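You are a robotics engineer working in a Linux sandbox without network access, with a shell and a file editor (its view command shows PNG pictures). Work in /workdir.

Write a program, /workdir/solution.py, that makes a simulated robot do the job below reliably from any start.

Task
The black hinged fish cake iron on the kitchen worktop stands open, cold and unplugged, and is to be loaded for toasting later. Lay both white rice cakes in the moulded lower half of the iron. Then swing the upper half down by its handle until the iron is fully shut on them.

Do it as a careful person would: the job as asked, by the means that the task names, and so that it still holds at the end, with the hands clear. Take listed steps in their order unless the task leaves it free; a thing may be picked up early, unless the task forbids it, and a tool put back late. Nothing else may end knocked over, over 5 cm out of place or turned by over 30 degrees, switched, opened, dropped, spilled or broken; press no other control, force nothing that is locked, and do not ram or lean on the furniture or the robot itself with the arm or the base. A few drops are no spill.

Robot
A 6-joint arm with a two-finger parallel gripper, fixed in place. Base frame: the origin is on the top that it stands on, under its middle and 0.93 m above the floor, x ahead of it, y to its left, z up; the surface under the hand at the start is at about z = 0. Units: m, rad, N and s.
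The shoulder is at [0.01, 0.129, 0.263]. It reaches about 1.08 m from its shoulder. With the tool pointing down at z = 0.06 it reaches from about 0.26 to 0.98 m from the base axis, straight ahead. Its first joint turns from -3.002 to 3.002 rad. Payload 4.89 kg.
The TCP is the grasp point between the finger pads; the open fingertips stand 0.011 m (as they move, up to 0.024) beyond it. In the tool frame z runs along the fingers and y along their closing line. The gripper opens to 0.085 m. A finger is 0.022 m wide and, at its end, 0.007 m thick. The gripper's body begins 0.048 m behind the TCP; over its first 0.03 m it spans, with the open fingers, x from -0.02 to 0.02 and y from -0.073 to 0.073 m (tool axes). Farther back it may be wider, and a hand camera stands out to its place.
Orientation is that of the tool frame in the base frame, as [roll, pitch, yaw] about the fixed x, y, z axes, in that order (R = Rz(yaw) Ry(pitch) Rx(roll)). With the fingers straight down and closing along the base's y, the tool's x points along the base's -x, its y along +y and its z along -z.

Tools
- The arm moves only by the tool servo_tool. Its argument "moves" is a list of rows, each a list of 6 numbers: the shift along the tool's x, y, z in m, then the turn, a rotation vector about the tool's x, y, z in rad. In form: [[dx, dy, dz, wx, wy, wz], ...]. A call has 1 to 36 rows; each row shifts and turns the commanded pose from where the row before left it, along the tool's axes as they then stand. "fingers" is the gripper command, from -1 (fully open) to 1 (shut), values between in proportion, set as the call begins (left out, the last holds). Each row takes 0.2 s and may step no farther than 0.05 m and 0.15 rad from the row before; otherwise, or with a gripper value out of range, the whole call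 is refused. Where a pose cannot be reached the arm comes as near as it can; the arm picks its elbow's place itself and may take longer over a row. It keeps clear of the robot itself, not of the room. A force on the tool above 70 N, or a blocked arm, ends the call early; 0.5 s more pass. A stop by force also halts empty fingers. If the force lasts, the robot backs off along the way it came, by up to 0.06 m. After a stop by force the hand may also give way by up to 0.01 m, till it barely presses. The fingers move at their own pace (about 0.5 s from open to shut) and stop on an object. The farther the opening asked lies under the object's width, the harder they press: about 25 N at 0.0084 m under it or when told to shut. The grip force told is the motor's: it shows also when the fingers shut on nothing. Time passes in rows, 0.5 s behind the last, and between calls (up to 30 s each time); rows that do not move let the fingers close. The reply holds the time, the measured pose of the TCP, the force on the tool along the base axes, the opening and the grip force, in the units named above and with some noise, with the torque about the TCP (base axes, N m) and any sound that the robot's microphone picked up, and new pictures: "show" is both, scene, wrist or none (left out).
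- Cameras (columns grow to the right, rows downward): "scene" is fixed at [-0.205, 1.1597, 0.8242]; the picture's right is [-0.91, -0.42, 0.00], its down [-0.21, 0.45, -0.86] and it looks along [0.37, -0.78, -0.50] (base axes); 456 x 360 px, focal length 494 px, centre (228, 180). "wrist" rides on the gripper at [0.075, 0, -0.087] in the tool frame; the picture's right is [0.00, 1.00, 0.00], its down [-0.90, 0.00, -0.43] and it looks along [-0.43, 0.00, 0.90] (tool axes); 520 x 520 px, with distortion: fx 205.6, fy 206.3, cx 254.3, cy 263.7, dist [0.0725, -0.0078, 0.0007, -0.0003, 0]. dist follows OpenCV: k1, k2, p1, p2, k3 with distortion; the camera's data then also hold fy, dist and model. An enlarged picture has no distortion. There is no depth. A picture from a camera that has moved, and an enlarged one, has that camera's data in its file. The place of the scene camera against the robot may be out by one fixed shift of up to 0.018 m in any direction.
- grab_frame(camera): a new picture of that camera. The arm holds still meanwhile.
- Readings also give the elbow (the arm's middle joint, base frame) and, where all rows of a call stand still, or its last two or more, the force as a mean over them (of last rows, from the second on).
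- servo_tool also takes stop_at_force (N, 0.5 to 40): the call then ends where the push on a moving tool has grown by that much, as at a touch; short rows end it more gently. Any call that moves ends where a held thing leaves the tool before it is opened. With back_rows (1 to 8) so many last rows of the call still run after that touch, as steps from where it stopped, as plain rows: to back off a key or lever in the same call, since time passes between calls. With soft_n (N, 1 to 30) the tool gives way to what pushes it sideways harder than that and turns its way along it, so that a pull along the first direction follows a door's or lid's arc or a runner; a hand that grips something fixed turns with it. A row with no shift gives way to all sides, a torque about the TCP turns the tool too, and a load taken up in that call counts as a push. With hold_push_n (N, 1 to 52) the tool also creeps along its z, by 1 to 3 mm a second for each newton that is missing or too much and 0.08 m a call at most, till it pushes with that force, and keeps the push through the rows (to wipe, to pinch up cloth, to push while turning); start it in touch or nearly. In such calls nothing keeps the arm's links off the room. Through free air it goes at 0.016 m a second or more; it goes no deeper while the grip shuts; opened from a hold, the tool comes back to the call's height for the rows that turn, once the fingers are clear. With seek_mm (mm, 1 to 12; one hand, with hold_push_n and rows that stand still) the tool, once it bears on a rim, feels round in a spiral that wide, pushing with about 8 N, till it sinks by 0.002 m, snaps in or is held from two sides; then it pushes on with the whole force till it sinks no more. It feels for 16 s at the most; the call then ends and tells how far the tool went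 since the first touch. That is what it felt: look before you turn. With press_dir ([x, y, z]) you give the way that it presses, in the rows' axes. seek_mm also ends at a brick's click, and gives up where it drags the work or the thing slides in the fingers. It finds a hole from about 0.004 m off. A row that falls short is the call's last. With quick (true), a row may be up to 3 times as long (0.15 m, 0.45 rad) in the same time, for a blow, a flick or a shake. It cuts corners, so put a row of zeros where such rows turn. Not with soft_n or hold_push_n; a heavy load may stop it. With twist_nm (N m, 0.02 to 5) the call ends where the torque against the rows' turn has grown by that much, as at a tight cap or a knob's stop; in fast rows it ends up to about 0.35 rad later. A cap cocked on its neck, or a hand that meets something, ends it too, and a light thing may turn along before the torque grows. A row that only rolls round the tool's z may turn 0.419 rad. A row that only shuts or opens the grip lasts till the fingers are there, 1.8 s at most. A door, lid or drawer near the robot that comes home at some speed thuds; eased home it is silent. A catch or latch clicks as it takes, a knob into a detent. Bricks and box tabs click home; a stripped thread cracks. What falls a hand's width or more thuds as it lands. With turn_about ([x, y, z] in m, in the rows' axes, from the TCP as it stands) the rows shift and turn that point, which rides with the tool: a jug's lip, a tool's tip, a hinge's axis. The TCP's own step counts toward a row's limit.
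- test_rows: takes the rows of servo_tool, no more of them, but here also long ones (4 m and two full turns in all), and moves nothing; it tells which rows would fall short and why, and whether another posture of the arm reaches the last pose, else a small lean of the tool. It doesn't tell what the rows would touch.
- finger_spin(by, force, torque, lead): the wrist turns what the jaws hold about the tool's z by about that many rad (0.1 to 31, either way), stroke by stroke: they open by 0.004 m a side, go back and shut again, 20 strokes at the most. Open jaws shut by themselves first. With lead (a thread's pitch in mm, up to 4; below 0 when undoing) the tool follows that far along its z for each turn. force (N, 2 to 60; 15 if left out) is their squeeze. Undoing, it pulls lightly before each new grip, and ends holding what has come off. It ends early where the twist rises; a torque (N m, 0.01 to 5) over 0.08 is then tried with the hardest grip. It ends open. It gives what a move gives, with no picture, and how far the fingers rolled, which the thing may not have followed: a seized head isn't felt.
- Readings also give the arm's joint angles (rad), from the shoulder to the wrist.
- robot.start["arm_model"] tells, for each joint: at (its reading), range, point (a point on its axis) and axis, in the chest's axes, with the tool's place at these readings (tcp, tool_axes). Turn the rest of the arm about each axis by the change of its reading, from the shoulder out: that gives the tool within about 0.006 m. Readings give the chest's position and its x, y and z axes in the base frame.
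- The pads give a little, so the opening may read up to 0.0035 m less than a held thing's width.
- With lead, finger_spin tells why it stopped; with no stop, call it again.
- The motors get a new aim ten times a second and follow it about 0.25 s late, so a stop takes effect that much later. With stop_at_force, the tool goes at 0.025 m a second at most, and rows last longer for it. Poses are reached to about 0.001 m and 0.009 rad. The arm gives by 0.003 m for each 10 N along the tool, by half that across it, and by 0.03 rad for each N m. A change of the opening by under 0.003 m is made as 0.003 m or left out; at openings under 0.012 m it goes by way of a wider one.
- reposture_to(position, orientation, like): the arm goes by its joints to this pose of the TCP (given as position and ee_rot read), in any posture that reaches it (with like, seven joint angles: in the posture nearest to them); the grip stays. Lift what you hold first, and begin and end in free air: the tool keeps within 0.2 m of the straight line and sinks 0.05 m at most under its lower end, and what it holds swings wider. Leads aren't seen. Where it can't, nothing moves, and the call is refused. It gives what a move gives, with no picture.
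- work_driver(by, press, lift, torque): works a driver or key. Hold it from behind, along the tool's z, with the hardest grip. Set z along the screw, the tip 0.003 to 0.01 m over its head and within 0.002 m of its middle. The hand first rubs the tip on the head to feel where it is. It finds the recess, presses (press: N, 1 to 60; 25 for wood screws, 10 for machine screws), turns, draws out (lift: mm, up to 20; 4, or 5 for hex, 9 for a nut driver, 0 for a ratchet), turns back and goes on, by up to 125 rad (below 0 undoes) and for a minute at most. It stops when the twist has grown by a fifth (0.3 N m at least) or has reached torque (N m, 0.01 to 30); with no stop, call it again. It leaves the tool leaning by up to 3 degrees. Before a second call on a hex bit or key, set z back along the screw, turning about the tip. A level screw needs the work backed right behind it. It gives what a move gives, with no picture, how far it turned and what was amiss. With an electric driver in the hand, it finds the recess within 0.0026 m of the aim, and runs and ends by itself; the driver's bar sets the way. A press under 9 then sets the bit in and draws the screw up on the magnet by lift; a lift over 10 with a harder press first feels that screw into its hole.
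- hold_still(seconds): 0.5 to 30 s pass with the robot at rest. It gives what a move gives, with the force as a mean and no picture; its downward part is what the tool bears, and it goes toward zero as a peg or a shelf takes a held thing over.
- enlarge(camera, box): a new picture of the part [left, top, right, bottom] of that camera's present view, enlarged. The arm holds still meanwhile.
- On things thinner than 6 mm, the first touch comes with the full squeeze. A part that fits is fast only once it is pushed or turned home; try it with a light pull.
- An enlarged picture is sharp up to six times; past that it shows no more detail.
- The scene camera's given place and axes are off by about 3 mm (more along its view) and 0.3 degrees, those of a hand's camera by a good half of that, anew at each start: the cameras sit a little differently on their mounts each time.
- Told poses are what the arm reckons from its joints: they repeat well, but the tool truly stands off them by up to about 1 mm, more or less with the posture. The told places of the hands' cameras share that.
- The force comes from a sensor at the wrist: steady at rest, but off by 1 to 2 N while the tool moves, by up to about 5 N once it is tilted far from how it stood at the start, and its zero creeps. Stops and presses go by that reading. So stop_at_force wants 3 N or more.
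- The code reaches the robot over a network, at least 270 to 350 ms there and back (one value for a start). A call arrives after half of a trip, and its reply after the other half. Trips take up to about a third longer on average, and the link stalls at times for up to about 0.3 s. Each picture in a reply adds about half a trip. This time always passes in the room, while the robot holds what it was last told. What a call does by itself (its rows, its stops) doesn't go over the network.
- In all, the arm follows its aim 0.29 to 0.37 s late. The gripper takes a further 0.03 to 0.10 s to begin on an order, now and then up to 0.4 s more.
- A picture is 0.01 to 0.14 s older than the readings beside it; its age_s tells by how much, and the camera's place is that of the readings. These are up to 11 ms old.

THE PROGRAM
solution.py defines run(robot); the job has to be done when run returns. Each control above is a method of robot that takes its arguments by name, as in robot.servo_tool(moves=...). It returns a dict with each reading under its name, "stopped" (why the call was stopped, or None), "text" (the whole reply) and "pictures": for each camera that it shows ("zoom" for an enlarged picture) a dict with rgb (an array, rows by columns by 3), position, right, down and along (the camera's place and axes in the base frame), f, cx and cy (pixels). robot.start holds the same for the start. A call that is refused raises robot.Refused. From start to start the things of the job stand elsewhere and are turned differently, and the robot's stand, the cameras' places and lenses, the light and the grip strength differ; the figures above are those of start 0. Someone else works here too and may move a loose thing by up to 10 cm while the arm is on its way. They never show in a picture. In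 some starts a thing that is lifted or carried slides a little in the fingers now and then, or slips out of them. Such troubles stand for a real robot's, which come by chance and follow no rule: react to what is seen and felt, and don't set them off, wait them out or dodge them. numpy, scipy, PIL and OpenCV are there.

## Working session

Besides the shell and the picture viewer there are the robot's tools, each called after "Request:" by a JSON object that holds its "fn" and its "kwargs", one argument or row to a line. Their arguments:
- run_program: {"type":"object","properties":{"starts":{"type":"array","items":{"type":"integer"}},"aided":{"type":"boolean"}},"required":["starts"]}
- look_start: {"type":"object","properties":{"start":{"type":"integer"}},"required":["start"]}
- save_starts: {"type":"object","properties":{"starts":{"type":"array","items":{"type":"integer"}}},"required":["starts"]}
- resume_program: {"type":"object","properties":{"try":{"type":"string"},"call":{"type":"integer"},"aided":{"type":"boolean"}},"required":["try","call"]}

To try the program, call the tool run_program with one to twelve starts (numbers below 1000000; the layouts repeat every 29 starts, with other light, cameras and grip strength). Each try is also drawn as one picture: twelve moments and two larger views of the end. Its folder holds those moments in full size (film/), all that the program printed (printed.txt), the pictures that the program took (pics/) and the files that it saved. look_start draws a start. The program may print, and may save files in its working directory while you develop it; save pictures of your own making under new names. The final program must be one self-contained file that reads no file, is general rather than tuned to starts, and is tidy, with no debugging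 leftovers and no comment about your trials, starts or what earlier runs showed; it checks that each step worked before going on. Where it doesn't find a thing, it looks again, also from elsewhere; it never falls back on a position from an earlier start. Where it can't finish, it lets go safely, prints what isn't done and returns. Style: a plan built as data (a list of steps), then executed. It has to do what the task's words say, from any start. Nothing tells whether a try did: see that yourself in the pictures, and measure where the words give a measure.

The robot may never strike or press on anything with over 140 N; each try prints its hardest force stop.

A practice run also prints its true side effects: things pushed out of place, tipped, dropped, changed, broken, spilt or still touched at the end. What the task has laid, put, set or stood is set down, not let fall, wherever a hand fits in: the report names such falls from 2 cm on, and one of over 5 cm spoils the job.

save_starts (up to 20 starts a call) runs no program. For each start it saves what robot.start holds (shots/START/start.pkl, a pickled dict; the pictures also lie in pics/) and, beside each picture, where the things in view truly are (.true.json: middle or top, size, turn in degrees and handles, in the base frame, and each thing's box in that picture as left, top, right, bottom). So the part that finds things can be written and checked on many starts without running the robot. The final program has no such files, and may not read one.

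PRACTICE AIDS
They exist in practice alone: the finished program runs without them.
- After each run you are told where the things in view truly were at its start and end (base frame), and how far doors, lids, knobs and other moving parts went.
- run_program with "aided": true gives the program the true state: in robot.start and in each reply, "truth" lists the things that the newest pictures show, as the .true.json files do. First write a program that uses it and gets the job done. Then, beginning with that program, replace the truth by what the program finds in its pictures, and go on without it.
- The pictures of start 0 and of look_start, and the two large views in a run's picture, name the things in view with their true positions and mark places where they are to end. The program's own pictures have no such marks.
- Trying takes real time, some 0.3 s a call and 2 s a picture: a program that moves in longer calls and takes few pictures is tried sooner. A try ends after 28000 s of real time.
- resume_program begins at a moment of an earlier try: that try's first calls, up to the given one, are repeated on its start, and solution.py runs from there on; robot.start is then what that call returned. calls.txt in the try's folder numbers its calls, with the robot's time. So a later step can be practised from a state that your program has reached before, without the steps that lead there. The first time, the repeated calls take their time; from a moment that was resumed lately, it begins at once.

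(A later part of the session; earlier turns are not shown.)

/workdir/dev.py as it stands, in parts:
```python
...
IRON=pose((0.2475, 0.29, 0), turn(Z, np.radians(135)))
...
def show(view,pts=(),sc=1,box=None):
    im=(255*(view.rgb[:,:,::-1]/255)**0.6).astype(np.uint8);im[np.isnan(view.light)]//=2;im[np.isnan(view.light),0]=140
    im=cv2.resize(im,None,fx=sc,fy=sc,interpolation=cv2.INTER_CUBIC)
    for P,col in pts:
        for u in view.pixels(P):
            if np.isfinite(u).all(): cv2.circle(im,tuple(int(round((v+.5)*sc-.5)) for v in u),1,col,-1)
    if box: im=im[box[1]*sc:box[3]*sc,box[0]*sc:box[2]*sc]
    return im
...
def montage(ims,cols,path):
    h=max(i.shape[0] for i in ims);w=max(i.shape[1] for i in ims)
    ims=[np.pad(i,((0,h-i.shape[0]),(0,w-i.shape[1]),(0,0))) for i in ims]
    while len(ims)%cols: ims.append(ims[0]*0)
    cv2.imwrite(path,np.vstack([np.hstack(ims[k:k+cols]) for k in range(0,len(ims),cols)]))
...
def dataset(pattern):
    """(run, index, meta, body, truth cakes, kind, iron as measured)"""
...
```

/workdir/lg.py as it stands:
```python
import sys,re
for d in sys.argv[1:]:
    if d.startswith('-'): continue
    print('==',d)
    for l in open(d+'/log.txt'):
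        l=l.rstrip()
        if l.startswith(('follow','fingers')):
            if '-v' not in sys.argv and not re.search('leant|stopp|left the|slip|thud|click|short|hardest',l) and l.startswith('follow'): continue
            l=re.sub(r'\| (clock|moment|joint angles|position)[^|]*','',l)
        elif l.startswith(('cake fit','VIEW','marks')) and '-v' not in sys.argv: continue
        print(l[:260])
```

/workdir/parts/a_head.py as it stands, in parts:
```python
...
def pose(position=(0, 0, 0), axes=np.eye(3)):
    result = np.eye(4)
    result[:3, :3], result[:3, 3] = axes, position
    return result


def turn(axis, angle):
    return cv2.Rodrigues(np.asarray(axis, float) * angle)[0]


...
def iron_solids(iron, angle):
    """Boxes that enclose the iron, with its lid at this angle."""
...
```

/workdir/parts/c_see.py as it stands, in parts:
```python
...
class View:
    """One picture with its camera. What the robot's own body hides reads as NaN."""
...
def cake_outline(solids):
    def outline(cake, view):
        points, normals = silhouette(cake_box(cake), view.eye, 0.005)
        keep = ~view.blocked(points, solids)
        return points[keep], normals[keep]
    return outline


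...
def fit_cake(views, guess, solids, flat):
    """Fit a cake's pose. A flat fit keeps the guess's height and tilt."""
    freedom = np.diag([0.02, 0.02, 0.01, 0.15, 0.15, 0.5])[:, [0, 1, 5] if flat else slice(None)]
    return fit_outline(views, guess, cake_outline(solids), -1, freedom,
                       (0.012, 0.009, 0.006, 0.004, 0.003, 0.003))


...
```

```bash
cd /workdir && python lg.py runs/012_start6 runs/012_start23
```

```text
== runs/012_start6
  truth [([0.409, 0.38, 0.008], 150.0, 0), ([0.327, 0.523, 0.008], 42.0, 0)]
  truth [([0.409, 0.38, 0.008], 150.0, 0), ([0.327, 0.523, 0.008], 42.0, 0)]
spotted [-2.3 -2.4  0.2] ((0.1308996938995747), np.float32(0.68360204))
  truth [([0.409, 0.38, 0.008], 150.0, 0), ([0.327, 0.523, 0.008], 42.0, 0)]
iron [-3.1 -0.5  0.3]
  truth [([0.409, 0.38, 0.008], 150.0, 0), ([0.327, 0.523, 0.008], 42.0, 0)]
cakes ['base [0.3281 0.5224 0.008 ] yaw 42 tilt 0 iron [ 0.1092 -0.2215]', 'base [0.4114 0.3795 0.008 ] yaw -30 tilt 0 iron [-0.0505 -0.1784]']
transfer -2.5535545739092154 -1 0.04 40.37261706930502
  truth [([0.355, 0.436, 0.008], 149.0, 0), ([0.327, 0.523, 0.008], 42.0, 0)]
hover base [0.4007 0.3742 0.008 ] yaw -16 tilt 0 iron [-0.0467 -0.1671] ((0.1531309009041815), 0.875) 0.011940836336667244 0.23838071936547015
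TROUBLE the rice cake is no longer where it was seen
  truth [([0.355, 0.436, 0.008], 149.0, 0), ([0.327, 0.523, 0.008], 42.0, 0)]
iron [-3.  -0.3  0.2]
  truth [([0.355, 0.436, 0.008], 149.0, 0), ([0.327, 0.523, 0.008], 42.0, 0)]
cakes ['base [0.3571 0.4357 0.008 ] yaw -30 tilt 0 iron [ 0.0278 -0.1804]', 'base [0.328  0.5227 0.008 ] yaw 42 tilt 0 iron [ 0.1098 -0.2216]']
transfer -0.08134044712816421 1 0.06 7.999999999999981
  truth [([0.355, 0.436, 0.008], 149.0, 0), ([0.327, 0.523, 0.008], 42.0, 0)]
hover base [0.3217 0.5287 0.008 ] yaw 41 tilt 0 iron [ 0.1184 -0.2214] ((0.6094888391904533), 1.0) 0.008673369458677393 0.01183124554035138
fingers 0.0537 clock: 72.2 | wrist_force: [-1.0, -0.7, 2.5] | mean force: [-0.9, -0.5, 1.92] | width: 0.0547 | grip_force: 2.0 
follow 8 {} [0.0349 0.0068] clock: 73.9 | wrist_force: [-0.6, -0.2, -0.1] | width: 0.054 | grip_force: 0.0 | stopped in row 5: the held thing left the tool; the commanded pose is now the measured one
TROUBLE the rice cake slipped out
  truth [([0.355, 0.436, 0.008], 149.0, 0), ([0.328, 0.524, 0.008], 41.0, 0)]
iron [-3.1 -0.2  0.3]
  truth [([0.355, 0.436, 0.008], 149.0, 0), ([0.328, 0.524, 0.008], 41.0, 0)]
cakes ['base [0.3292 0.523  0.008 ] yaw 41 tilt 0 iron [ 0.109  -0.2228]', 'base [0.357  0.4356 0.008 ] yaw -31 tilt 0 iron [ 0.0278 -0.1803]']
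transfer -0.07775940325635175 1 0.06 7.999999999999981
  truth [([0.355, 0.436, 0.008], 149.0, 0), ([0.328, 0.524, 0.008], 41.0, 0)]
hover base [0.3235 0.529  0.008 ] yaw 41 tilt 0 iron [ 0.1174 -0.2231] ((0.5313530620342741), 1.0) 0.008367961533243878 0.0047549866077121385
TROUBLE the rice cake is no longer where it was seen
  truth [([0.355, 0.436, 0.008], 149.0, 0), ([0.328, 0.524, 0.008], 41.0, 0)]
iron [-2.9 -0.1  0.2]
  truth [([0.355, 0.436, 0.008], 149.0, 0), ([0.328, 0.524, 0.008], 41.0, 0)]
cakes ['base [0.3569 0.4354 0.008 ] yaw -31 tilt 0 iron [ 0.0279 -0.1802]', 'base [0.3293 0.5231 0.008 ] yaw 41 tilt 0 iron [ 0.1093 -0.2228]']
transfer -0.08555470411782538 1 0.06 7.999999999999981
  truth [([0.355, 0.436, 0.008], 149.0, 0), ([0.328, 0.524, 0.008], 41.0, 0)]
hover base [0.3232 0.5291 0.008 ] yaw 40 tilt 0 iron [ 0.1179 -0.2229] ((0.5367515126864115), 1.0) 0.00856202753799975 0.007473403504890754
TROUBLE the rice cake is no longer where it was seen
  truth [([0.355, 0.436, 0.008], 149.0, 0), ([0.328, 0.524, 0.008], 41.0, 0)]
iron [-3.1 -0.5  0.3]
  truth [([0.355, 0.436, 0.008], 149.0, 0), ([0.328, 0.524, 0.008], 41.0, 0)]
cakes ['base [0.357  0.4355 0.008 ] yaw -30 tilt 0 iron [ 0.0277 -0.18  ]', 'base [0.3294 0.5231 0.008 ] yaw 41 tilt 0 iron [ 0.1088 -0.2228]']
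transfer -0.07573700203661479 1 0.06 7.999999999999981
  truth [([0.355, 0.436, 0.008], 149.0, 0), ([0.328, 0.524, 0.008], 41.0, 0)]
hover base [0.3231 0.5296 0.008 ] yaw 41 tilt 0 iron [ 0.1179 -0.2229] ((0.5104420606512576), 1.0) 0.00906616511283927 0.0008249347803350226
TROUBLE the rice cake is no longer where it was seen
  truth [([0.355, 0.436, 0.008], 149.0, 0), ([0.328, 0.524, 0.008], 41.0, 0)]
iron [-2.9 -0.3  0.2]
  truth [([0.355, 0.436, 0.008], 149.0, 0), ([0.328, 0.524, 0.008], 41.0, 0)]
cakes ['base [0.357  0.4354 0.008 ] yaw -30 tilt 0 iron [ 0.0276 -0.1801]', 'base [0.3294 0.523  0.008 ] yaw 41 tilt 0 iron [ 0.1089 -0.2228]']
transfer -0.0826573041416762 1 0.06 7.999999999999981
  truth [([0.355, 0.436, 0.008], 149.0, 0), ([0.328, 0.524, 0.008], 41.0, 0)]
hover base [0.3231 0.5292 0.008 ] yaw 41 tilt 0 iron [ 0.1178 -0.2228] ((0.5048140264116228), 1.0) 0.008840772220711638 0.007562831697558506
TROUBLE the rice cake is no longer where it was seen
  truth [([0.355, 0.436, 0.008], 149.0, 0), ([0.328, 0.524, 0.008], 41.0, 0)]
iron [-3.  -0.5  0.3]
  truth [([0.355, 0.436, 0.008], 149.0, 0), ([0.328, 0.524, 0.008], 41.0, 0)]
cakes ['base [0.3572 0.4354 0.008 ] yaw -31 tilt 0 iron [ 0.0274 -0.18  ]', 'base [0.3295 0.5231 0.008 ] yaw 41 tilt 0 iron [ 0.1088 -0.2229]']
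transfer -0.07787127099546079 1 0.06 7.999999999999981
  truth [([0.355, 0.436, 0.008], 149.0, 0), ([0.328, 0.524, 0.008], 41.0, 0)]
hover base [0.3233 0.5293 0.008 ] yaw 41 tilt 0 iron [ 0.1176 -0.2229] ((0.5338373882851253), 1.0) 0.008767396429735235 0.0016638688497067758
TROUBLE the rice cake is no longer where it was seen
  truth [([0.355, 0.436, 0.008], 149.0, 0), ([0.328, 0.524, 0.008], 41.0, 0)]
iron [-3.  -0.6  0.2]
  truth [([0.355, 0.436, 0.008], 149.0, 0), ([0.328, 0.524, 0.008], 41.0, 0)]
cakes ['base [0.3569 0.4355 0.008 ] yaw -31 tilt 0 iron [ 0.0278 -0.1797]', 'base [0.3294 0.5231 0.008 ] yaw 41 tilt 0 iron [ 0.109  -0.2226]']
transfer -0.08018982011733926 1 0.06 7.999999999999981
  truth [([0.355, 0.436, 0.008], 149.0, 0), ([0.328, 0.524, 0.008], 41.0, 0)]
hover base [0.3233 0.5293 0.008 ] yaw 41 tilt 0 iron [ 0.1178 -0.2227] ((0.5114231718083222), 1.0) 0.008797577148143129 0.0009705363985065998
TROUBLE the rice cake is no longer where it was seen
  truth [([0.355, 0.436, 0.008], 149.0, 0), ([0.328, 0.524, 0.008], 41.0, 0)]
iron [-2.8 -0.5  0.3]
  truth [([0.355, 0.436, 0.008], 149.0, 0), ([0.328, 0.524, 0.008], 41.0, 0)]
cakes ['base [0.3569 0.4357 0.008 ] yaw -31 tilt 0 iron [ 0.0275 -0.1801]', 'base [0.3294 0.5232 0.008 ] yaw 41 tilt 0 iron [ 0.1086 -0.2229]']
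== runs/012_start23
  truth [([0.304, 0.445, 0.008], -135.0, 0), ([0.36, 0.545, 0.008], 107.0, 0)]
  truth [([0.304, 0.445, 0.008], -135.0, 0), ([0.36, 0.545, 0.008], 107.0, 0)]
spotted [-0.8 -1.1  0.2] ((1.6057029118347832), np.float32(0.796007))
  truth [([0.304, 0.445, 0.008], -135.0, 0), ([0.36, 0.545, 0.008], 107.0, 0)]
iron [-1.3 -0.6  0.2]
  truth [([0.304, 0.445, 0.008], -135.0, 0), ([0.36, 0.545, 0.008], 107.0, 0)]
cakes ['base [0.3047 0.4465 0.008 ] yaw 44 tilt 0 iron [ 0.071  -0.1508]', 'base [0.3603 0.5454 0.008 ] yaw 107 tilt 0 iron [ 0.1012 -0.2601]']
transfer -0.10572099665533831 1 0.06 7.999999999999981
  truth [([0.304, 0.445, 0.008], -135.0, 0), ([0.36, 0.545, 0.008], 107.0, 0)]
hover base [0.3609 0.5451 0.008 ] yaw 108 tilt 0 iron [ 0.1005 -0.2604] ((0.8920554138720036), 1.0) 0.0006928767184734313 0.005684779931963041
fingers 0.0537 clock: 45.6 | wrist_force: [0.3, -0.4, 2.6] | mean force: [0.22, -0.44, 1.97] | width: 0.0547 | grip_force: 2.2 
follow 8 {} [0.0248 0.0017] clock: 47.6 | wrist_force: [0.0, -0.8, 0.1] | width: 0.0544 | grip_force: 0.1 | stopped in row 6: the held thing left the tool; the commanded pose is now the measured one
TROUBLE the rice cake slipped out
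  truth [([0.304, 0.445, 0.008], -135.0, 0), ([0.359, 0.545, 0.008], 108.0, 0)]
iron [-0.9 -0.2  0.1]
  truth [([0.304, 0.445, 0.008], -135.0, 0), ([0.359, 0.545, 0.008], 108.0, 0)]
cakes ['base [0.3045 0.4466 0.008 ] yaw 44 tilt 0 iron [ 0.0711 -0.151 ]', 'base [0.359  0.5458 0.008 ] yaw 108 tilt 0 iron [ 0.1025 -0.2597]']
transfer -0.11697308919809601 1 0.06 15.999999999999995
  truth [([0.304, 0.445, 0.008], -135.0, 0), ([0.359, 0.545, 0.008], 108.0, 0)]
hover base [0.3576 0.5461 0.008 ] yaw 108 tilt 0 iron [ 0.1038 -0.2589] ((0.825), 1.0) 0.0014642903723023517 0.00260092948606298
fingers 0.0537 clock: 81.8 | wrist_force: [-1.7, 0.3, 2.2] | mean force: [-1.55, 0.5, 1.21] | width: 0.052 | grip_force: 3.9 
  truth [([0.304, 0.445, 0.008], -135.0, 0), ([0.225, 0.313, 0.088], 45.0, 0)]
in hand [0.95 0.57] slide [-0.0013  0.0023 -0.0028] base [0.2221 0.3157 0.0904] yaw 44 tilt 7 iron [ 0.0362 -0.0002] [0.95 0.86 0.8 ]
follow 17 {'stop_at_force': 3} [0.0054 0.002 ] clock: 92.5 | wrist_force: [-0.6, 0.2, -0.9] | width: 0.052 | grip_force: 2.0 | stopped in row 15: the force on the tool changed by as much as was asked; the commanded pose now lies on the row's line, as far along
fingers 0.068 clock: 94.5 | wrist_force: [-0.5, 0.4, -0.7] | mean force: [-0.6, 0.23, -0.66] | width: 0.0677 | grip_force: 0.0 
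  truth [([0.304, 0.445, 0.008], -135.0, 0), ([0.225, 0.313, 0.046], 45.0, 0)]
iron [-0.9 -0.5  0.2]
  truth [([0.304, 0.445, 0.008], -135.0, 0), ([0.225, 0.313, 0.046], 45.0, 0)]
cakes ['base [0.225  0.3144 0.046 ] yaw 45 tilt 0 iron [ 0.0341 -0.001 ]', 'base [0.3044 0.4464 0.008 ] yaw 44 tilt 0 iron [ 0.0707 -0.1505]']
transfer -2.474914481881869 -1 0.04 19.905437234453075
  truth [([0.304, 0.445, 0.008], -135.0, 0), ([0.225, 0.313, 0.046], 45.0, 0)]
hover base [0.3051 0.4453 0.008 ] yaw 45 tilt 0 iron [ 0.0695 -0.1503] ((1.0), 1.0) 0.0012342352013077593 0.02083855902903617
fingers 0.0358 clock: 124.8 | wrist_force: [-0.5, -0.7, 2.0] | mean force: [-0.13, -0.85, 1.56] | width: 0.0376 | grip_force: 4.1 | stopped in row 4: the held thing left the tool; the commanded pose is now the measured one
TROUBLE the rice cake slipped out
  truth [([0.364, 0.445, 0.008], 146.0, 180), ([0.225, 0.313, 0.046], 45.0, 0)]
iron [-0.9 -0.2  0. ]
  truth [([0.364, 0.445, 0.008], 146.0, 180), ([0.225, 0.313, 0.046], 45.0, 0)]
cakes ['base [0.3639 0.4459 0.008 ] yaw -34 tilt 0 iron [ 0.0287 -0.1923]', 'base [0.2252 0.3146 0.046 ] yaw 43 tilt 0 iron [ 0.0341 -0.0014]']
transfer -0.4678923567923844 -1 0.06 32.0
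  truth [([0.364, 0.445, 0.008], 146.0, 180), ([0.225, 0.313, 0.046], 45.0, 0)]
hover base [0.3625 0.4443 0.008 ] yaw -34 tilt 0 iron [ 0.0286 -0.1902] ((1.0), 1.0) 0.002155360972932429 0.01087381344618193
fingers 0.0537 clock: 159.2 | wrist_force: [1.3, -1.6, 2.9] | mean force: [1.14, -1.97, 2.46] | width: 0.0547 | grip_force: 2.1 
follow 8 {} [0.0169 0.002 ] clock: 161.3 | wrist_force: [1.1, -1.9, 0.4] | width: 0.0541 | grip_force: 0.0 | stopped in row 7: the held thing left the tool; the commanded pose is now the measured one
TROUBLE the rice cake slipped out
  truth [([0.359, 0.448, 0.008], 149.0, 180), ([0.225, 0.313, 0.046], 45.0, 0)]
iron [-1.1 -0.5  0.2]
  truth [([0.359, 0.448, 0.008], 149.0, 180), ([0.225, 0.313, 0.046], 45.0, 0)]
cakes ['base [0.3605 0.4483 0.0059] yaw -31 tilt 6 iron [ 0.0323 -0.1915]', 'base [0.2251 0.3145 0.046 ] yaw 44 tilt 0 iron [ 0.0343 -0.0012]']
transfer -0.7346266515248627 -1 0.06 40.16947934697853
  truth [([0.359, 0.448, 0.008], 149.0, 180), ([0.225, 0.313, 0.046], 45.0, 0)]
hover base [0.358  0.4467 0.0059] yaw -31 tilt 6 iron [ 0.033  -0.1886] ((1.0), 1.0) 0.003027757233532399 0.005401819936160403
fingers 0.0537 clock: 187.4 | wrist_force: [5.6, -3.8, 8.5] | mean force: [5.0, -3.5, 7.46] | width: 0.0556 | grip_force: 5.0 
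follow 8 {} [0.0168 0.0055] clock: 189.5 | wrist_force: [1.3, -2.5, 0.7] | width: 0.0536 | grip_force: 0.0 | stopped in row 7: the held thing left the tool; the commanded pose is now the measured one
TROUBLE the rice cake slipped out
  truth [([0.354, 0.447, 0.019], 88.0, 90), ([0.225, 0.313, 0.046], 45.0, 0)]
iron [-1.  -0.7  0.2]
  truth [([0.354, 0.447, 0.019], 88.0, 90), ([0.225, 0.313, 0.046], 45.0, 0)]
cakes ['base [0.2252 0.3144 0.046 ] yaw 45 tilt 0 iron [ 0.034  -0.0009]', 'base [0.3552 0.4476 0.0166] yaw 87 tilt 87 iron [ 0.0355 -0.187 ]']
TROUBLE there is no room to move a rice cake
  truth [([0.354, 0.447, 0.019], 88.0, 90), ([0.225, 0.313, 0.046], 45.0, 0)]
iron [-0.9 -0.7  0.3]
  truth [([0.354, 0.447, 0.019], 88.0, 90), ([0.225, 0.313, 0.046], 45.0, 0)]
cakes ['base [0.2252 0.3145 0.046 ] yaw 45 tilt 0 iron [ 0.034 -0.001]', 'base [0.3553 0.4476 0.0165] yaw 88 tilt 87 iron [ 0.0353 -0.1871]']
TROUBLE there is no room to move a rice cake
  truth [([0.354, 0.447, 0.019], 88.0, 90), ([0.225, 0.313, 0.046], 45.0, 0)]
iron [-1.2 -0.4  0.1]
  truth [([0.354, 0.447, 0.019], 88.0, 90), ([0.225, 0.313, 0.046], 45.0, 0)]
cakes ['base [0.225  0.3143 0.046 ] yaw 44 tilt 0 iron [ 0.0343 -0.001 ]', 'base [0.3551 0.4476 0.0166] yaw 87 tilt 87 iron [ 0.0361 -0.1872]']
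TROUBLE there is no room to move a rice cake
  truth [([0.354, 0.447, 0.019], 88.0, 90), ([0.225, 0.313, 0.046], 45.0, 0)]
iron [-1.  -0.6  0.3]
  truth [([0.354, 0.447, 0.019], 88.0, 90), ([0.225, 0.313, 0.046], 45.0, 0)]
cakes ['base [0.2251 0.3142 0.046 ] yaw 46 tilt 0 iron [ 0.0339 -0.0008]', 'base [0.3552 0.4474 0.0167] yaw 87 tilt 87 iron [ 0.0353 -0.187 ]']
TROUBLE there is no room to move a rice cake
  truth [([0.354, 0.447, 0.019], 88.0, 90), ([0.225, 0.313, 0.046], 45.0, 0)]
iron [-0.9 -0.1  0.1]
  truth [([0.354, 0.447, 0.019], 88.0, 90), ([0.225, 0.313, 0.046], 45.0, 0)]
cakes ['base [0.2249 0.3142 0.046 ] yaw 44 tilt 0 iron [ 0.034  -0.0011]', 'base [0.3553 0.4475 0.0162] yaw 87 tilt 87 iron [ 0.0357 -0.1876]']
TROUBLE there is no room to move a rice cake
  truth [([0.354, 0.447, 0.019], 88.0, 90), ([0.225, 0.313, 0.046], 45.0, 0)]
iron [-1.  -0.3  0.2]
  truth [([0.354, 0.447, 0.019], 88.0, 90), ([0.225, 0.313, 0.046], 45.0, 0)]
cakes ['base [0.2251 0.3144 0.046 ] yaw 44 tilt 0 iron [ 0.0341 -0.0012]', 'base [0.3551 0.4475 0.0166] yaw 87 tilt 87 iron [ 0.0357 -0.1872]']
```

```bash
cd /workdir && cat > t10.py <<'E'
exec(open('dev.py').read())
D=[d for d in dataset('runs/012_start6') if d['kind'].startswith('hover')]
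ims=[]
for d in D[1:3]:
    v=View(d['meta'],d['body'])
    t=d['truth'][1];c=pose(t[0],turn(Z,np.radians(t[1])))
    f=fit_cake([v],c,iron_solids(IRON,1.745),True)
    print(f.support,f.frame[:3,3])
    ims.append(show(v,[(cake_outline([])(c,v)[0],(0,255,0)),(cake_outline([])(f.frame,v)[0],(0,0,255))],sc=2,box=(100,100,420,420)))
montage(ims,2,'my/h6.png')
E
python t10.py; grep -h -A2 '^fingers 0.0[345]' runs/0{08,09,10,11,12}_start*/log.txt | grep -E '^fingers 0.0(5|3[0-9]+)|held thing' | sed -E 's/\| (clock|moment|joint angles|position|wrist_force)[^|]*//g' | cut -c1-170 | head -80
```

```text
0.6094185556905964 [0.3217 0.5287 0.008 ]
0.531136546144262 [0.3235 0.529  0.008 ]
fingers 0.053 clock: 36.2 | mean force: [-0.39, 0.13, 1.84] | width: 0.0543 | grip_force: 2.3 
fingers 0.053 clock: 82.0 | mean force: [-0.12, 0.7, 2.03] | width: 0.0543 | grip_force: 2.3 
fingers 0.0545 clock: 50.9 | mean force: [-1.18, -0.21, 1.32] | width: 0.0548 | grip_force: 2.6 
follow 7 {} [0.0392 0.0068] clock: 52.4 | width: 0.0543 | grip_force: 1.3 | stopped in row 4: the held thing left the tool; the commanded pose is now the measured one
fingers 0.0545 clock: 120.3 | mean force: [-1.35, -0.28, 3.73] | width: 0.0556 | grip_force: 2.4 
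fingers 0.0515 clock: 122.3 | mean force: [-1.29, -0.56, 3.44] | width: 0.0543 | grip_force: 6.5 | stopped in row 3: the held thing left the tool; the commanded pose is n
fingers 0.0545 clock: 41.9 | mean force: [0.26, -0.91, 1.48] | width: 0.0556 | grip_force: 1.3 
fingers 0.0515 clock: 43.7 | mean force: [0.25, -0.87, 2.09] | width: 0.0528 | grip_force: 3.0 
fingers 0.0545 clock: 85.9 | mean force: [0.74, -1.01, 3.21] | width: 0.0548 | grip_force: 1.2 
fingers 0.0515 clock: 87.8 | mean force: [0.87, -0.71, 3.5] | width: 0.0524 | grip_force: 2.0 
fingers 0.0455 clock: 90.7 | mean force: [1.11, -1.29, 2.84] | width: 0.046 | grip_force: 1.1 | stopped in row 2: the held thing left the tool; the commanded pose is now 
fingers 0.0345 clock: 121.4 | mean force: [1.16, -1.13, 4.47] | width: 0.036 | grip_force: 3.5 
fingers 0.0345 clock: 41.9 | mean force: [0.23, -0.28, 3.64] | width: 0.0353 | grip_force: 2.8 
fingers 0.0545 clock: 84.3 | mean force: [0.04, 0.03, 3.12] | width: 0.0549 | grip_force: 1.8 
fingers 0.0515 clock: 85.8 | mean force: [0.08, -0.26, 3.26] | width: 0.0536 | grip_force: 0.7 | stopped in row 3: the held thing left the tool; the commanded pose is now
fingers 0.0485 clock: 87.2 | mean force: [0.44, -0.15, 2.03] | width: 0.0504 | grip_force: 0.7 | stopped in row 3: the held thing left the tool; the commanded pose is now
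fingers 0.0545 clock: 42.4 | mean force: [0.26, -0.18, 2.31] | width: 0.0544 | grip_force: 2.4 
fingers 0.0515 clock: 44.2 | mean force: [-0.24, 1.12, 3.11] | width: 0.0524 | grip_force: 3.9 
fingers 0.0545 clock: 85.6 | mean force: [0.03, 0.99, 4.81] | width: 0.0564 | grip_force: 5.6 
fingers 0.0545 clock: 69.9 | mean force: [-0.24, -1.14, 1.07] | width: 0.0545 | grip_force: 1.8 
fingers 0.0515 clock: 71.6 | mean force: [-0.36, -0.9, 1.05] | width: 0.0525 | grip_force: 3.1 
fingers 0.0545 clock: 120.2 | mean force: [0.51, -0.53, 2.64] | width: 0.0551 | grip_force: 2.0 
fingers 0.0515 clock: 122.0 | mean force: [0.76, -0.42, 1.73] | width: 0.0525 | grip_force: 4.0 
fingers 0.0545 clock: 46.9 | mean force: [-0.29, 0.02, 1.7] | width: 0.0543 | grip_force: 2.3 
fingers 0.0515 clock: 48.8 | mean force: [-0.22, -0.3, 2.1] | width: 0.0524 | grip_force: 3.7 
fingers 0.0345 clock: 119.4 | mean force: [-0.89, -0.36, 0.36] | width: 0.0348 | grip_force: 3.3 
fingers 0.0537 clock: 40.2 | mean force: [-0.18, 0.02, 1.01] | width: 0.0544 | grip_force: 2.1 
fingers 0.0537 clock: 77.8 | mean force: [-0.46, 0.82, 1.07] | width: 0.0541 | grip_force: 3.0 
fingers 0.0537 clock: 45.6 | mean force: [0.22, -0.44, 1.97] | width: 0.0547 | grip_force: 2.2 
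follow 8 {} [0.0248 0.0017] clock: 47.6 | width: 0.0544 | grip_force: 0.1 | stopped in row 6: the held thing left the tool; the commanded pose is now the measured one
fingers 0.0537 clock: 81.8 | mean force: [-1.55, 0.5, 1.21] | width: 0.052 | grip_force: 3.9 
fingers 0.0358 clock: 124.8 | mean force: [-0.13, -0.85, 1.56] | width: 0.0376 | grip_force: 4.1 | stopped in row 4: the held thing left the tool; the commanded pose is n
fingers 0.0537 clock: 159.2 | mean force: [1.14, -1.97, 2.46] | width: 0.0547 | grip_force: 2.1 
follow 8 {} [0.0169 0.002 ] clock: 161.3 | width: 0.0541 | grip_force: 0.0 | stopped in row 7: the held thing left the tool; the commanded pose is now the measured one
fingers 0.0537 clock: 187.4 | mean force: [5.0, -3.5, 7.46] | width: 0.0556 | grip_force: 5.0 
follow 8 {} [0.0168 0.0055] clock: 189.5 | width: 0.0536 | grip_force: 0.0 | stopped in row 7: the held thing left the tool; the commanded pose is now the measured one
fingers 0.0537 clock: 42.2 | mean force: [-1.17, 0.14, -1.11] | width: 0.0543 | grip_force: 1.9 
fingers 0.0537 clock: 89.5 | mean force: [-0.66, 0.65, -0.37] | width: 0.0543 | grip_force: 2.7 
fingers 0.0537 clock: 46.3 | mean force: [-4.06, 2.94, 2.68] | width: 0.056 | grip_force: 6.5 | stopped in row 4: the held thing left the tool; the commanded pose is now 
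fingers 0.0358 clock: 91.8 | mean force: [-0.4, 0.09, 2.98] | width: 0.0356 | grip_force: 3.3 
follow 8 {} [0.0009 0.0037] clock: 94.4 | width: 0.0344 | grip_force: 0.1 | stopped in row 8: the held thing left the tool; the commanded pose is now the measured one
fingers 0.0537 clock: 121.5 | mean force: [-1.64, -0.34, 3.04] | width: 0.0536 | grip_force: 3.0 
fingers 0.0537 clock: 48.9 | mean force: [-1.23, 0.15, 1.72] | width: 0.0549 | grip_force: 2.8 
fingers 0.0358 clock: 98.4 | mean force: [-1.67, -0.89, 2.71] | width: 0.0368 | grip_force: 2.4 | stopped in row 4: the held thing left the tool; the commanded pose is no
fingers 0.0537 clock: 38.4 | mean force: [0.77, 0.21, 1.19] | width: 0.0548 | grip_force: 2.1 | stopped in row 4: the held thing left the tool; the commanded pose is now 
fingers 0.0537 clock: 80.7 | mean force: [1.04, 0.67, -0.04] | width: 0.0543 | grip_force: 0.1 
fingers 0.0518 clock: 84.7 | mean force: [1.09, 0.9, 0.05] | width: 0.0524 | grip_force: 0.0 
fingers 0.0537 clock: 114.8 | mean force: [1.34, 1.08, -0.39] | width: 0.0543 | grip_force: 0.1 
fingers 0.0518 clock: 119.4 | mean force: [1.27, 1.13, 0.16] | width: 0.0532 | grip_force: 0.4 
fingers 0.0537 clock: 43.4 | mean force: [-0.35, 0.08, 3.14] | width: 0.0521 | grip_force: 4.2 
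fingers 0.0358 clock: 90.0 | mean force: [-0.97, -0.31, 3.17] | width: 0.0352 | grip_force: 2.6 
fingers 0.0537 clock: 140.3 | mean force: [-0.29, 0.49, -0.56] | width: 0.0547 | grip_force: 2.2 
follow 4 {} [0.0011 0.0099] clock: 142.5 | width: 0.0536 | grip_force: 0.1 | stopped in row 4: the held thing left the tool; the commanded pose is now the measured one
fingers 0.0537 clock: 180.4 | mean force: [-0.52, 0.3, -0.61] | width: 0.0532 | grip_force: 2.7 
fingers 0.0537 clock: 72.2 | mean force: [-0.9, -0.5, 1.92] | width: 0.0547 | grip_force: 2.0 
follow 8 {} [0.0349 0.0068] clock: 73.9 | width: 0.054 | grip_force: 0.0 | stopped in row 5: the held thing left the tool; the commanded pose is now the measured onegrep: runs/010_start*/log.txt: No such file or directory
grep: runs/011_start*/log.txt: No such file or directory
```

View /workdir/my/h6.png

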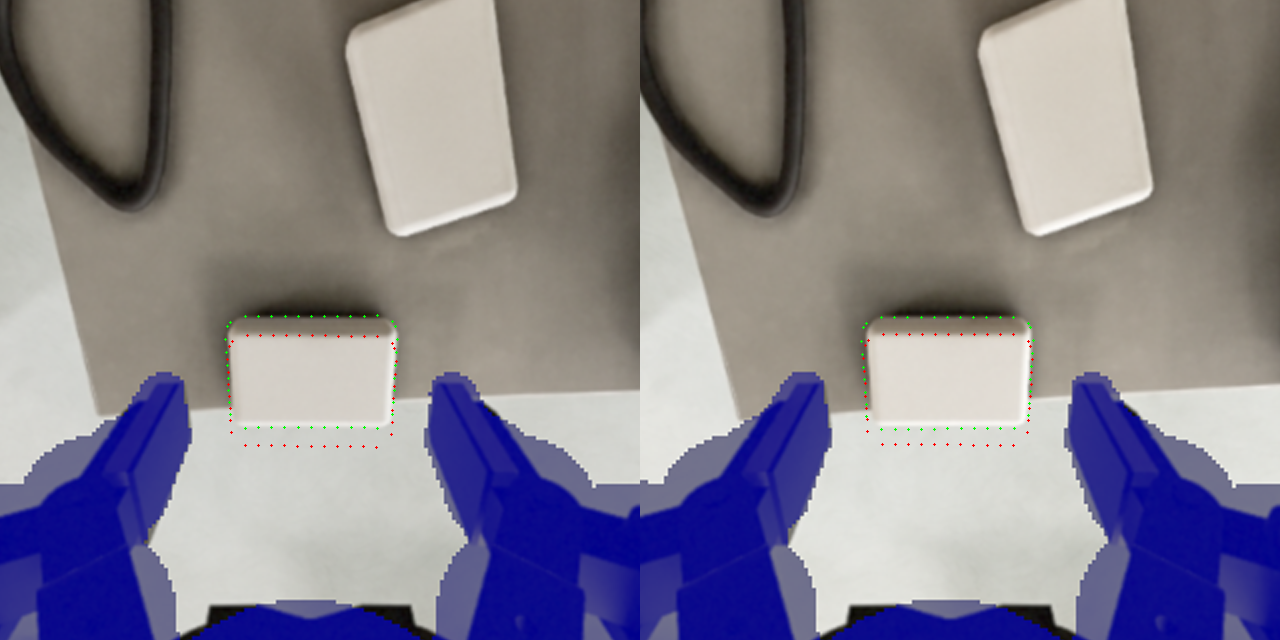

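```bash
cd /workdir && cat parts/exp3.py build.sh; python lg.py runs/012_start23 -v | sed -n '/0.0358/,+6p' | cut -c1-250; head -60 runs/012_start23/calls.txt | cut -c1-120
```

```text
import numpy as np, cv2
def length(robot):
    p=robot.enlarge(camera="wrist",box=[185,215,325,355])["pictures"]["zoom"]["rgb"].mean(2)
    m=(p>0.5*(np.percentile(p,97)+np.median(p[:40]))).astype(np.uint8)
    n,l,st,_=cv2.connectedComponentsWithStats(m);k=1+st[1:,4].argmax()
    return round(float(np.percentile((l==k).sum(1)[(l==k).any(1)],70)),1)
def run(robot):
    cmd=lambda w:1-2*w/0.085
    print("len",length(robot))
    for ws in ((0.0555,),(0.0545,),(0.0595,0.0545),(0.0535,),(0.0595,0.0565,0.0535),(0.0525,)):
        out=[]
        for k in range(14):
            st=""
            for w in ws:
                r=robot.servo_tool(moves=[[0.0]*6]*3,fingers=cmd(w));st+="!"*bool(r["stopped"])
            r=robot.servo_tool(moves=[[0.0]*6]);st+="!"*bool(r["stopped"])
            out.append(f"{r['width']*1000:.1f}/{r['grip_force']}{st}")
            robot.servo_tool(moves=[[0.0]*6]*4,fingers=cmd(0.077))
        print(ws," ".join(out),"len after",length(robot))
cd /workdir/parts; cat a_head.py b_arm.py c_see.py d_plan.py e_job.py z_dev.py > ../solution.py; python -m py_compile ../solution.py
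fingers 0.0358 clock: 124.8 | wrist_force: [-0.5, -0.7, 2.0] | mean force: [-0.13, -0.85, 1.56] | width: 0.0376 | grip_force: 4.1 | stopped in row 4: the held thing left the tool; the commanded pose is now the measured one
follow 8 {} [0.0001 0.0038] clock: 128.6 | wrist_force: [0.7, -0.5, -0.8] | width: 0.0367 | grip_force: 1.5 
follow 31 {} [0.0004 0.0041] clock: 136.2 | wrist_force: [-1.1, 1.4, -0.3] | width: 0.036 | grip_force: 0.0 
TROUBLE the rice cake slipped out
follow 16 {'fingers': -1.0} [0.0007 0.0079] clock: 140.7 | wrist_force: [-0.2, 0.2, -0.3] | width: 0.0852 | grip_force: 0.0 
VIEW 14
  truth [([0.364, 0.445, 0.008], 146.0, 180), ([0.225, 0.313, 0.046], 45.0, 0)]
1 0.2 s grab_frame
2 0.8 s grab_frame
3 8.5 s enlarge
4 9.0 s enlarge
5 11.6 s test_rows
6 14.6 s servo_tool
7 14.9 s grab_frame
8 16.3 s test_rows
9 19.1 s servo_tool
10 19.4 s grab_frame
11 28.4 s test_rows
12 36.5 s servo_tool
13 38.1 s servo_tool
14 39.7 s servo_tool
15 40.0 s grab_frame
16 43.7 s servo_tool
17 45.6 s servo_tool
18 47.6 s servo_tool
19 49.2 s servo_tool
20 49.7 s test_rows
21 57.9 s servo_tool
22 60.0 s servo_tool
23 60.4 s grab_frame
24 61.8 s test_rows
25 64.6 s servo_tool
26 64.9 s grab_frame
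27 71.1 s test_rows
28 74.3 s servo_tool
29 75.9 s servo_tool
30 76.2 s grab_frame
31 79.8 s servo_tool
32 81.8 s servo_tool
33 84.4 s servo_tool
34 84.7 s test_rows
35 88.1 s servo_tool
36 88.4 s grab_frame
37 92.5 s servo_tool
38 94.5 s servo_tool
39 96.5 s servo_tool
40 96.8 s test_rows
41 98.5 s servo_tool
42 98.9 s grab_frame
43 100.0 s test_rows
44 102.4 s servo_tool
45 102.7 s grab_frame
46 106.1 s test_rows
47 114.3 s servo_tool
48 117.2 s servo_tool
49 118.8 s servo_tool
50 119.1 s grab_frame
51 122.7 s servo_tool
52 124.8 s servo_tool
53 126.1 s hold_still
54 128.6 s servo_tool
55 129.0 s test_rows
56 136.2 s servo_tool
57 136.5 s test_rows
58 140.7 s servo_tool
59 141.1 s grab_frame
60 142.1 s test_rows
```

```bash
cd /workdir && python lg.py runs/012_start27 runs/012_start41 | grep -v '^iron\|spotted' | cut -c1-220; ls runs/012_start27
```

```text
== runs/012_start27
  truth [([0.312, 0.441, 0.008], 52.0, 0), ([0.373, 0.552, 0.008], 142.0, 0)]
  truth [([0.312, 0.441, 0.008], 52.0, 0), ([0.373, 0.552, 0.008], 142.0, 0)]
  truth [([0.312, 0.441, 0.008], 52.0, 0), ([0.373, 0.552, 0.008], 142.0, 0)]
  truth [([0.312, 0.441, 0.008], 52.0, 0), ([0.373, 0.552, 0.008], 142.0, 0)]
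cakes ['base [0.3733 0.551  0.003 ] yaw -38 tilt 3 iron [ 0.0964 -0.2749]', 'base [0.3119 0.4402 0.008 ] yaw 52 tilt 0 iron [ 0.0622 -0.153 ]']
transfer -0.6286172861199848 1 0.06 16.952218704644164
  truth [([0.312, 0.441, 0.008], 52.0, 0), ([0.373, 0.552, 0.008], 142.0, 0)]
hover base [0.3739 0.553  0.003 ] yaw -38 tilt 3 iron [ 0.0974 -0.2768] ((1.0), 1.0) 0.0021544230732319387 0.0035052597356019753
fingers 0.0537 clock: 46.3 | wrist_force: [-7.2, 5.2, 1.6] | mean force: [-4.06, 2.94, 2.68] | width: 0.056 | grip_force: 6.5 | stopped in row 4: the held thing left the tool; the commanded pose is now the measured one
  truth [([0.312, 0.441, 0.008], 52.0, 0), ([0.227, 0.309, 0.096], -135.0, 5)]
in hand [0.96 0.67] slide [ 0.0006 -0.0009 -0.002 ] base [0.226  0.3095 0.0907] yaw 44 tilt 26 iron [0.029  0.0014] [0.79 0.83 0.96]
fingers 0.068 clock: 62.0 | wrist_force: [-0.3, 0.1, 0.8] | mean force: [-0.49, 0.08, 0.88] | width: 0.0684 | grip_force: 0.0 
  truth [([0.312, 0.441, 0.008], 52.0, 0), ([0.228, 0.308, 0.046], -136.0, 0)]
  truth [([0.312, 0.441, 0.008], 52.0, 0), ([0.228, 0.308, 0.046], -136.0, 0)]
cakes ['base [0.2284 0.308  0.046 ] yaw 45 tilt 0 iron [ 0.0288 -0.0002]', 'base [0.3112 0.4395 0.008 ] yaw 51 tilt 0 iron [ 0.0621 -0.152 ]']
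transfer -2.4757196575181757 -1 0.04 19.905437234453093
  truth [([0.312, 0.441, 0.008], 52.0, 0), ([0.228, 0.308, 0.046], -136.0, 0)]
hover base [0.3116 0.4412 0.008 ] yaw 54 tilt 0 iron [ 0.063  -0.1535] ((0.90625), 0.8) 0.0017762597060420934 0.03797426200212303
fingers 0.0358 clock: 91.8 | wrist_force: [-0.6, 0.0, 3.3] | mean force: [-0.4, 0.09, 2.98] | width: 0.0356 | grip_force: 3.3 
follow 8 {} [0.0009 0.0037] clock: 94.4 | wrist_force: [0.0, 0.1, 0.2] | width: 0.0344 | grip_force: 0.1 | stopped in row 8: the held thing left the tool; the commanded pose is now the measured one
TROUBLE the rice cake slipped out
  truth [([0.264, 0.472, 0.008], -176.0, 180), ([0.228, 0.308, 0.046], -136.0, 0)]
  truth [([0.264, 0.472, 0.008], -176.0, 180), ([0.228, 0.308, 0.046], -136.0, 0)]
cakes ['base [0.2279 0.3078 0.046 ] yaw 45 tilt 0 iron [0.029  0.0002]', 'base [0.2631 0.4709 0.008 ] yaw 4 tilt 0 iron [ 0.1185 -0.1406]']
transfer -0.46789235679238406 -1 0.06 31.99999999999999
  truth [([0.264, 0.472, 0.008], -176.0, 180), ([0.228, 0.308, 0.046], -136.0, 0)]
hover base [0.2638 0.472  0.008 ] yaw 4 tilt 0 iron [ 0.1188 -0.1419] ((0.8020152554467873), 1.0) 0.0013472203424149541 0.004151321746563394
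fingers 0.0537 clock: 121.5 | wrist_force: [-1.5, -0.2, 3.7] | mean force: [-1.64, -0.34, 3.04] | width: 0.0536 | grip_force: 3.0 
  truth [([0.273, 0.264, 0.091], -135.0, 180), ([0.228, 0.308, 0.046], -136.0, 0)]
in hand [0.96 0.6 ] slide [ 0.0006 -0.0012 -0.0053] base [0.2732 0.2636 0.0879] yaw 45 tilt 29 iron [-0.0368  0.0005] [0.88 0.81 0.96]
follow 17 {'stop_at_force': 3} [0.0025 0.0059] clock: 132.7 | wrist_force: [-1.0, 0.0, 1.8] | width: 0.0532 | grip_force: 2.0 | stopped in row 17: the force on the tool changed by as much as was asked; the commanded pose
fingers 0.068 clock: 134.8 | wrist_force: [-1.0, -0.1, 2.2] | mean force: [-0.96, -0.21, 2.18] | width: 0.0684 | grip_force: 0.0 
  truth [([0.274, 0.264, 0.046], -135.0, 180), ([0.228, 0.308, 0.046], -136.0, 0)]
  truth [([0.274, 0.264, 0.046], -135.0, 180), ([0.228, 0.308, 0.046], -136.0, 0)]
cakes ['base [0.2747 0.2626 0.0423] yaw 45 tilt 1 iron [-0.0362 -0.0009]', 'base [0.2286 0.3079 0.046 ] yaw 44 tilt 0 iron [ 0.0285 -0.0007]']
  truth [([0.274, 0.264, 0.046], -135.0, 180), ([0.228, 0.308, 0.046], -136.0, 0)]
lid before ((1.736602605734358), np.float32(0.81246614))
fingers 0 clock: 161.4 | wrist_force: [-5.4, 1.3, 2.7] | mean force: [-3.48, 0.58, 1.76] | width: 0.0136 | grip_force: 40.3 
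follow 18 {'stop_at_force': 8} [0.013  0.0092] clock: 173.3 | wrist_force: [-2.0, -1.0, 2.6] | width: 0.0136 | grip_force: 41.0 | stopped in row 15: the force on the tool changed by as much as was asked; the commanded po
lid felt -0.5883312233997109
fingers 0.03 clock: 175.4 | wrist_force: [-2.4, -0.5, 2.9] | mean force: [-2.25, -0.4, 3.07] | width: 0.03 | grip_force: 0.0 
  truth [([0.274, 0.264, 0.046], -135.0, 180), ([0.228, 0.307, 0.046], -135.0, 0)]
  truth [([0.274, 0.264, 0.046], -135.0, 180), ([0.228, 0.307, 0.046], -135.0, 0)]
lid after ((-0.03490658503988659), np.float32(0.7422275)) ((-0.026179938779914945), np.float32(0.7401851)) ((-0.03490658503988659), np.float32(0.7205476))
== runs/012_start41
  truth [([0.405, 0.398, 0.008], -83.0, 0), ([0.308, 0.443, 0.008], -2.0, 0)]
  truth [([0.405, 0.398, 0.008], -83.0, 0), ([0.308, 0.443, 0.008], -2.0, 0)]
  truth [([0.405, 0.398, 0.008], -83.0, 0), ([0.308, 0.443, 0.008], -2.0, 0)]
  truth [([0.405, 0.398, 0.008], -83.0, 0), ([0.308, 0.443, 0.008], -2.0, 0)]
cakes ['base [0.4045 0.4001 0.008 ] yaw 97 tilt 0 iron [-0.0346 -0.1885]', 'base [0.3074 0.4452 0.008 ] yaw -2 tilt 0 iron [ 0.0659 -0.1518]']
transfer -0.3862955665679263 1 0.06 15.999999999999995
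  truth [([0.405, 0.398, 0.008], -83.0, 0), ([0.308, 0.443, 0.008], -2.0, 0)]
hover base [0.3078 0.4432 0.008 ] yaw -2 tilt 0 iron [ 0.0643 -0.1507] ((1.0), 1.0) 0.0020518734202300583 0.0057838901169481585
fingers 0.0537 clock: 43.4 | wrist_force: [-0.3, -0.1, 4.2] | mean force: [-0.35, 0.08, 3.14] | width: 0.0521 | grip_force: 4.2 
  truth [([0.405, 0.398, 0.008], -83.0, 0), ([0.224, 0.315, 0.092], 45.0, 0)]
in hand [0.91 0.61] slide [ 0.0001 -0.0002 -0.0007] base [0.223  0.315  0.0922] yaw 45 tilt 25 iron [ 0.035  -0.0004] [0.85 0.91 0.91]
follow 17 {'stop_at_force': 3} [0.0016 0.0012] clock: 54.4 | wrist_force: [-0.3, 0.6, -0.3] | width: 0.0517 | grip_force: 4.0 | stopped in row 17: the force on the tool changed by as much as was asked; the commanded pose
fingers 0.068 clock: 56.4 | wrist_force: [-0.4, 0.3, -0.4] | mean force: [0.06, 0.48, 0.07] | width: 0.0684 | grip_force: 0.0 
  truth [([0.405, 0.398, 0.008], -83.0, 0), ([0.224, 0.315, 0.046], 45.0, 0)]
  truth [([0.405, 0.398, 0.008], -83.0, 0), ([0.224, 0.315, 0.046], 45.0, 0)]
cakes ['base [0.2218 0.3163 0.046 ] yaw 45 tilt 0 iron [0.0506 0.015 ]', 'base [0.4045 0.4003 0.008 ] yaw 97 tilt 0 iron [-0.058  -0.1542]']
transfer -2.400700942012952 -1 0.04 40.00000000000001
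  truth [([0.405, 0.398, 0.008], -83.0, 0), ([0.224, 0.315, 0.046], 45.0, 0)]
hover base [0.4045 0.3999 0.008 ] yaw 97 tilt 0 iron [-0.0582 -0.1539] ((1.0), 1.0) 0.00036456820529868957 0.006984706883517315
fingers 0.0358 clock: 90.0 | wrist_force: [-0.9, -0.2, 3.7] | mean force: [-0.97, -0.31, 3.17] | width: 0.0352 | grip_force: 2.6 
  truth [([0.297, 0.284, 0.093], -80.0, 0), ([0.224, 0.315, 0.046], 45.0, 0)]
in hand [0.9 0.5] slide [ 0.0018 -0.0015  0.0061] base [0.2979 0.285  0.0991] yaw 100 tilt 19 iron [-0.0392 -0.0321] [0.85 0.77 0.9 ]
follow 17 {'stop_at_force': 3} [0.0103 0.0054] clock: 99.5 | wrist_force: [-0.4, 0.1, 0.4] | width: 0.0352 | grip_force: 2.9 | stopped in row 12: the force on the tool changed by as much as was asked; the commanded pose 
follow 8 {'stop_at_force': 3} [0.0094 0.0054] clock: 101.3 | wrist_force: [-0.1, -0.4, 0.8] | width: 0.0352 | grip_force: 2.8 | stopped in row 5: the force on the tool changed by as much as was asked; the commanded pose 
follow 8 {'stop_at_force': 3} [0.0086 0.0028] clock: 103.1 | wrist_force: [-0.8, -0.5, 0.2] | width: 0.0352 | grip_force: 3.0 | stopped in row 4: the force on the tool changed by as much as was asked; the commanded pose 
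follow 7 {'stop_at_force': 3} [0.0072 0.0028] clock: 105.0 | wrist_force: [-0.8, -0.1, 0.2] | width: 0.0352 | grip_force: 2.3 | stopped in row 5: the force on the tool changed by as much as was asked; the commanded pose 
fingers 0.048 clock: 107.0 | wrist_force: [-0.9, 0.0, 1.1] | mean force: [-0.64, -0.02, 0.84] | width: 0.0481 | grip_force: 0.1 
  truth [([0.296, 0.284, 0.056], -80.0, 21), ([0.224, 0.315, 0.046], 45.0, 0)]
  truth [([0.296, 0.284, 0.056], -80.0, 21), ([0.224, 0.315, 0.046], 45.0, 0)]
cakes ['base [0.2936 0.2866 0.0589] yaw 99 tilt 25 iron [-0.0364 -0.0306]', 'base [0.222  0.3166 0.046 ] yaw 45 tilt 0 iron [ 0.0355 -0.0013]']
transfer -1.5923209260567246 -1 0.06 39.61100749810132
  truth [([0.296, 0.284, 0.056], -80.0, 21), ([0.224, 0.315, 0.046], 45.0, 0)]
hover base [0.2954 0.287  0.0589] yaw 100 tilt 25 iron [-0.0374 -0.0321] ((1.0), 0.8333333333333334) 0.0018473457944881313 0.023171508895797246
fingers 0.0537 clock: 140.3 | wrist_force: [-0.5, 0.3, -0.2] | mean force: [-0.29, 0.49, -0.56] | width: 0.0547 | grip_force: 2.2 
follow 4 {} [0.0011 0.0099] clock: 142.5 | wrist_force: [-0.2, 0.4, -1.6] | width: 0.0536 | grip_force: 0.1 | stopped in row 4: the held thing left the tool; the commanded pose is now the measured one
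TROUBLE the rice cake slipped out
  truth [([0.295, 0.279, 0.056], -84.0, 17), ([0.224, 0.315, 0.046], 45.0, 0)]
  truth [([0.295, 0.279, 0.056], -84.0, 17), ([0.224, 0.315, 0.046], 45.0, 0)]
cakes ['base [0.2219 0.3161 0.046 ] yaw 45 tilt 0 iron [ 0.0352 -0.0002]', 'base [0.2927 0.2815 0.0585] yaw 96 tilt 14 iron [-0.0394 -0.0255]']
transfer -2.2763789220650357 -1 0.06 43.102837223105276
  truth [([0.295, 0.279, 0.056], -84.0, 17), ([0.224, 0.315, 0.046], 45.0, 0)]
hover base [0.2937 0.2809 0.0585] yaw 96 tilt 14 iron [-0.0406 -0.0258] ((1.0), 0.9722222222222222) 0.0012471314176659546 0.0002510143360248703
fingers 0.0537 clock: 180.4 | wrist_force: [-0.3, 0.5, -0.7] | mean force: [-0.52, 0.3, -0.61] | width: 0.0532 | grip_force: 2.7 
  truth [([0.272, 0.266, 0.09], -134.0, 5), ([0.224, 0.315, 0.046], 45.0, 0)]
in hand [1.   0.61] slide [ 0.0011 -0.0011 -0.0013] base [0.2712 0.2667 0.0915] yaw 46 tilt 1 iron [-0.0332 -0.0003] [1.   0.92 0.96]
follow 17 {'stop_at_force': 3} [0.0036 0.0032] clock: 190.7 | wrist_force: [0.2, -0.1, -0.7] | width: 0.0532 | grip_force: 2.4 | stopped in row 17: the force on the tool changed by as much as was asked; the commanded pos
fingers 0.068 clock: 192.8 | wrist_force: [0.4, 0.0, 0.0] | mean force: [0.22, 0.04, -0.16] | width: 0.068 | grip_force: 0.0 
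  truth [([0.272, 0.266, 0.046], -135.0, 0), ([0.224, 0.315, 0.046], 45.0, 0)]
  truth [([0.272, 0.266, 0.046], -135.0, 0), ([0.224, 0.315, 0.046], 45.0, 0)]
cakes ['base [0.2701 0.2676 0.046 ] yaw 44 tilt 0 iron [-0.0333  0.0002]', 'base [0.2218 0.3162 0.046 ] yaw 44 tilt 0 iron [ 0.0352 -0.0002]']
  truth [([0.272, 0.266, 0.046], -135.0, 0), ([0.224, 0.315, 0.046], 45.0, 0)]
lid before ((1.7540558982543013), np.float32(0.7626278))
fingers 0 clock: 219.1 | wrist_force: [0.6, -1.3, 4.0] | mean force: [0.22, -1.07, 3.89] | width: 0.0137 | grip_force: 35.6 
follow 18 {'stop_at_force': 8} [0.0158 0.0158] clock: 230.8 | wrist_force: [-1.0, -0.3, 0.6] | width: 0.0137 | grip_force: 35.7 | stopped in row 14: the force on the tool changed by as much as was asked; the commanded po
lid felt 0.12899213936764048
fingers 0.03 clock: 233.0 | wrist_force: [-0.4, -0.2, 0.1] | mean force: [-0.67, -0.33, 0.29] | width: 0.03 | grip_force: 0.1 
  truth [([0.272, 0.266, 0.046], -135.0, 0), ([0.224, 0.315, 0.046], 45.0, 0)]
  truth [([0.272, 0.266, 0.046], -135.0, 0), ([0.224, 0.315, 0.046], 45.0, 0)]
lid after ((0.03490658503988659), np.float32(0.7835693)) ((0.04363323129985824), np.float32(0.85421216)) ((0.03490658503988659), np.float32(0.8158094))
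calls.txt
film
film.png
log.txt
pics
printed.txt
solution.py
views.pkl
```

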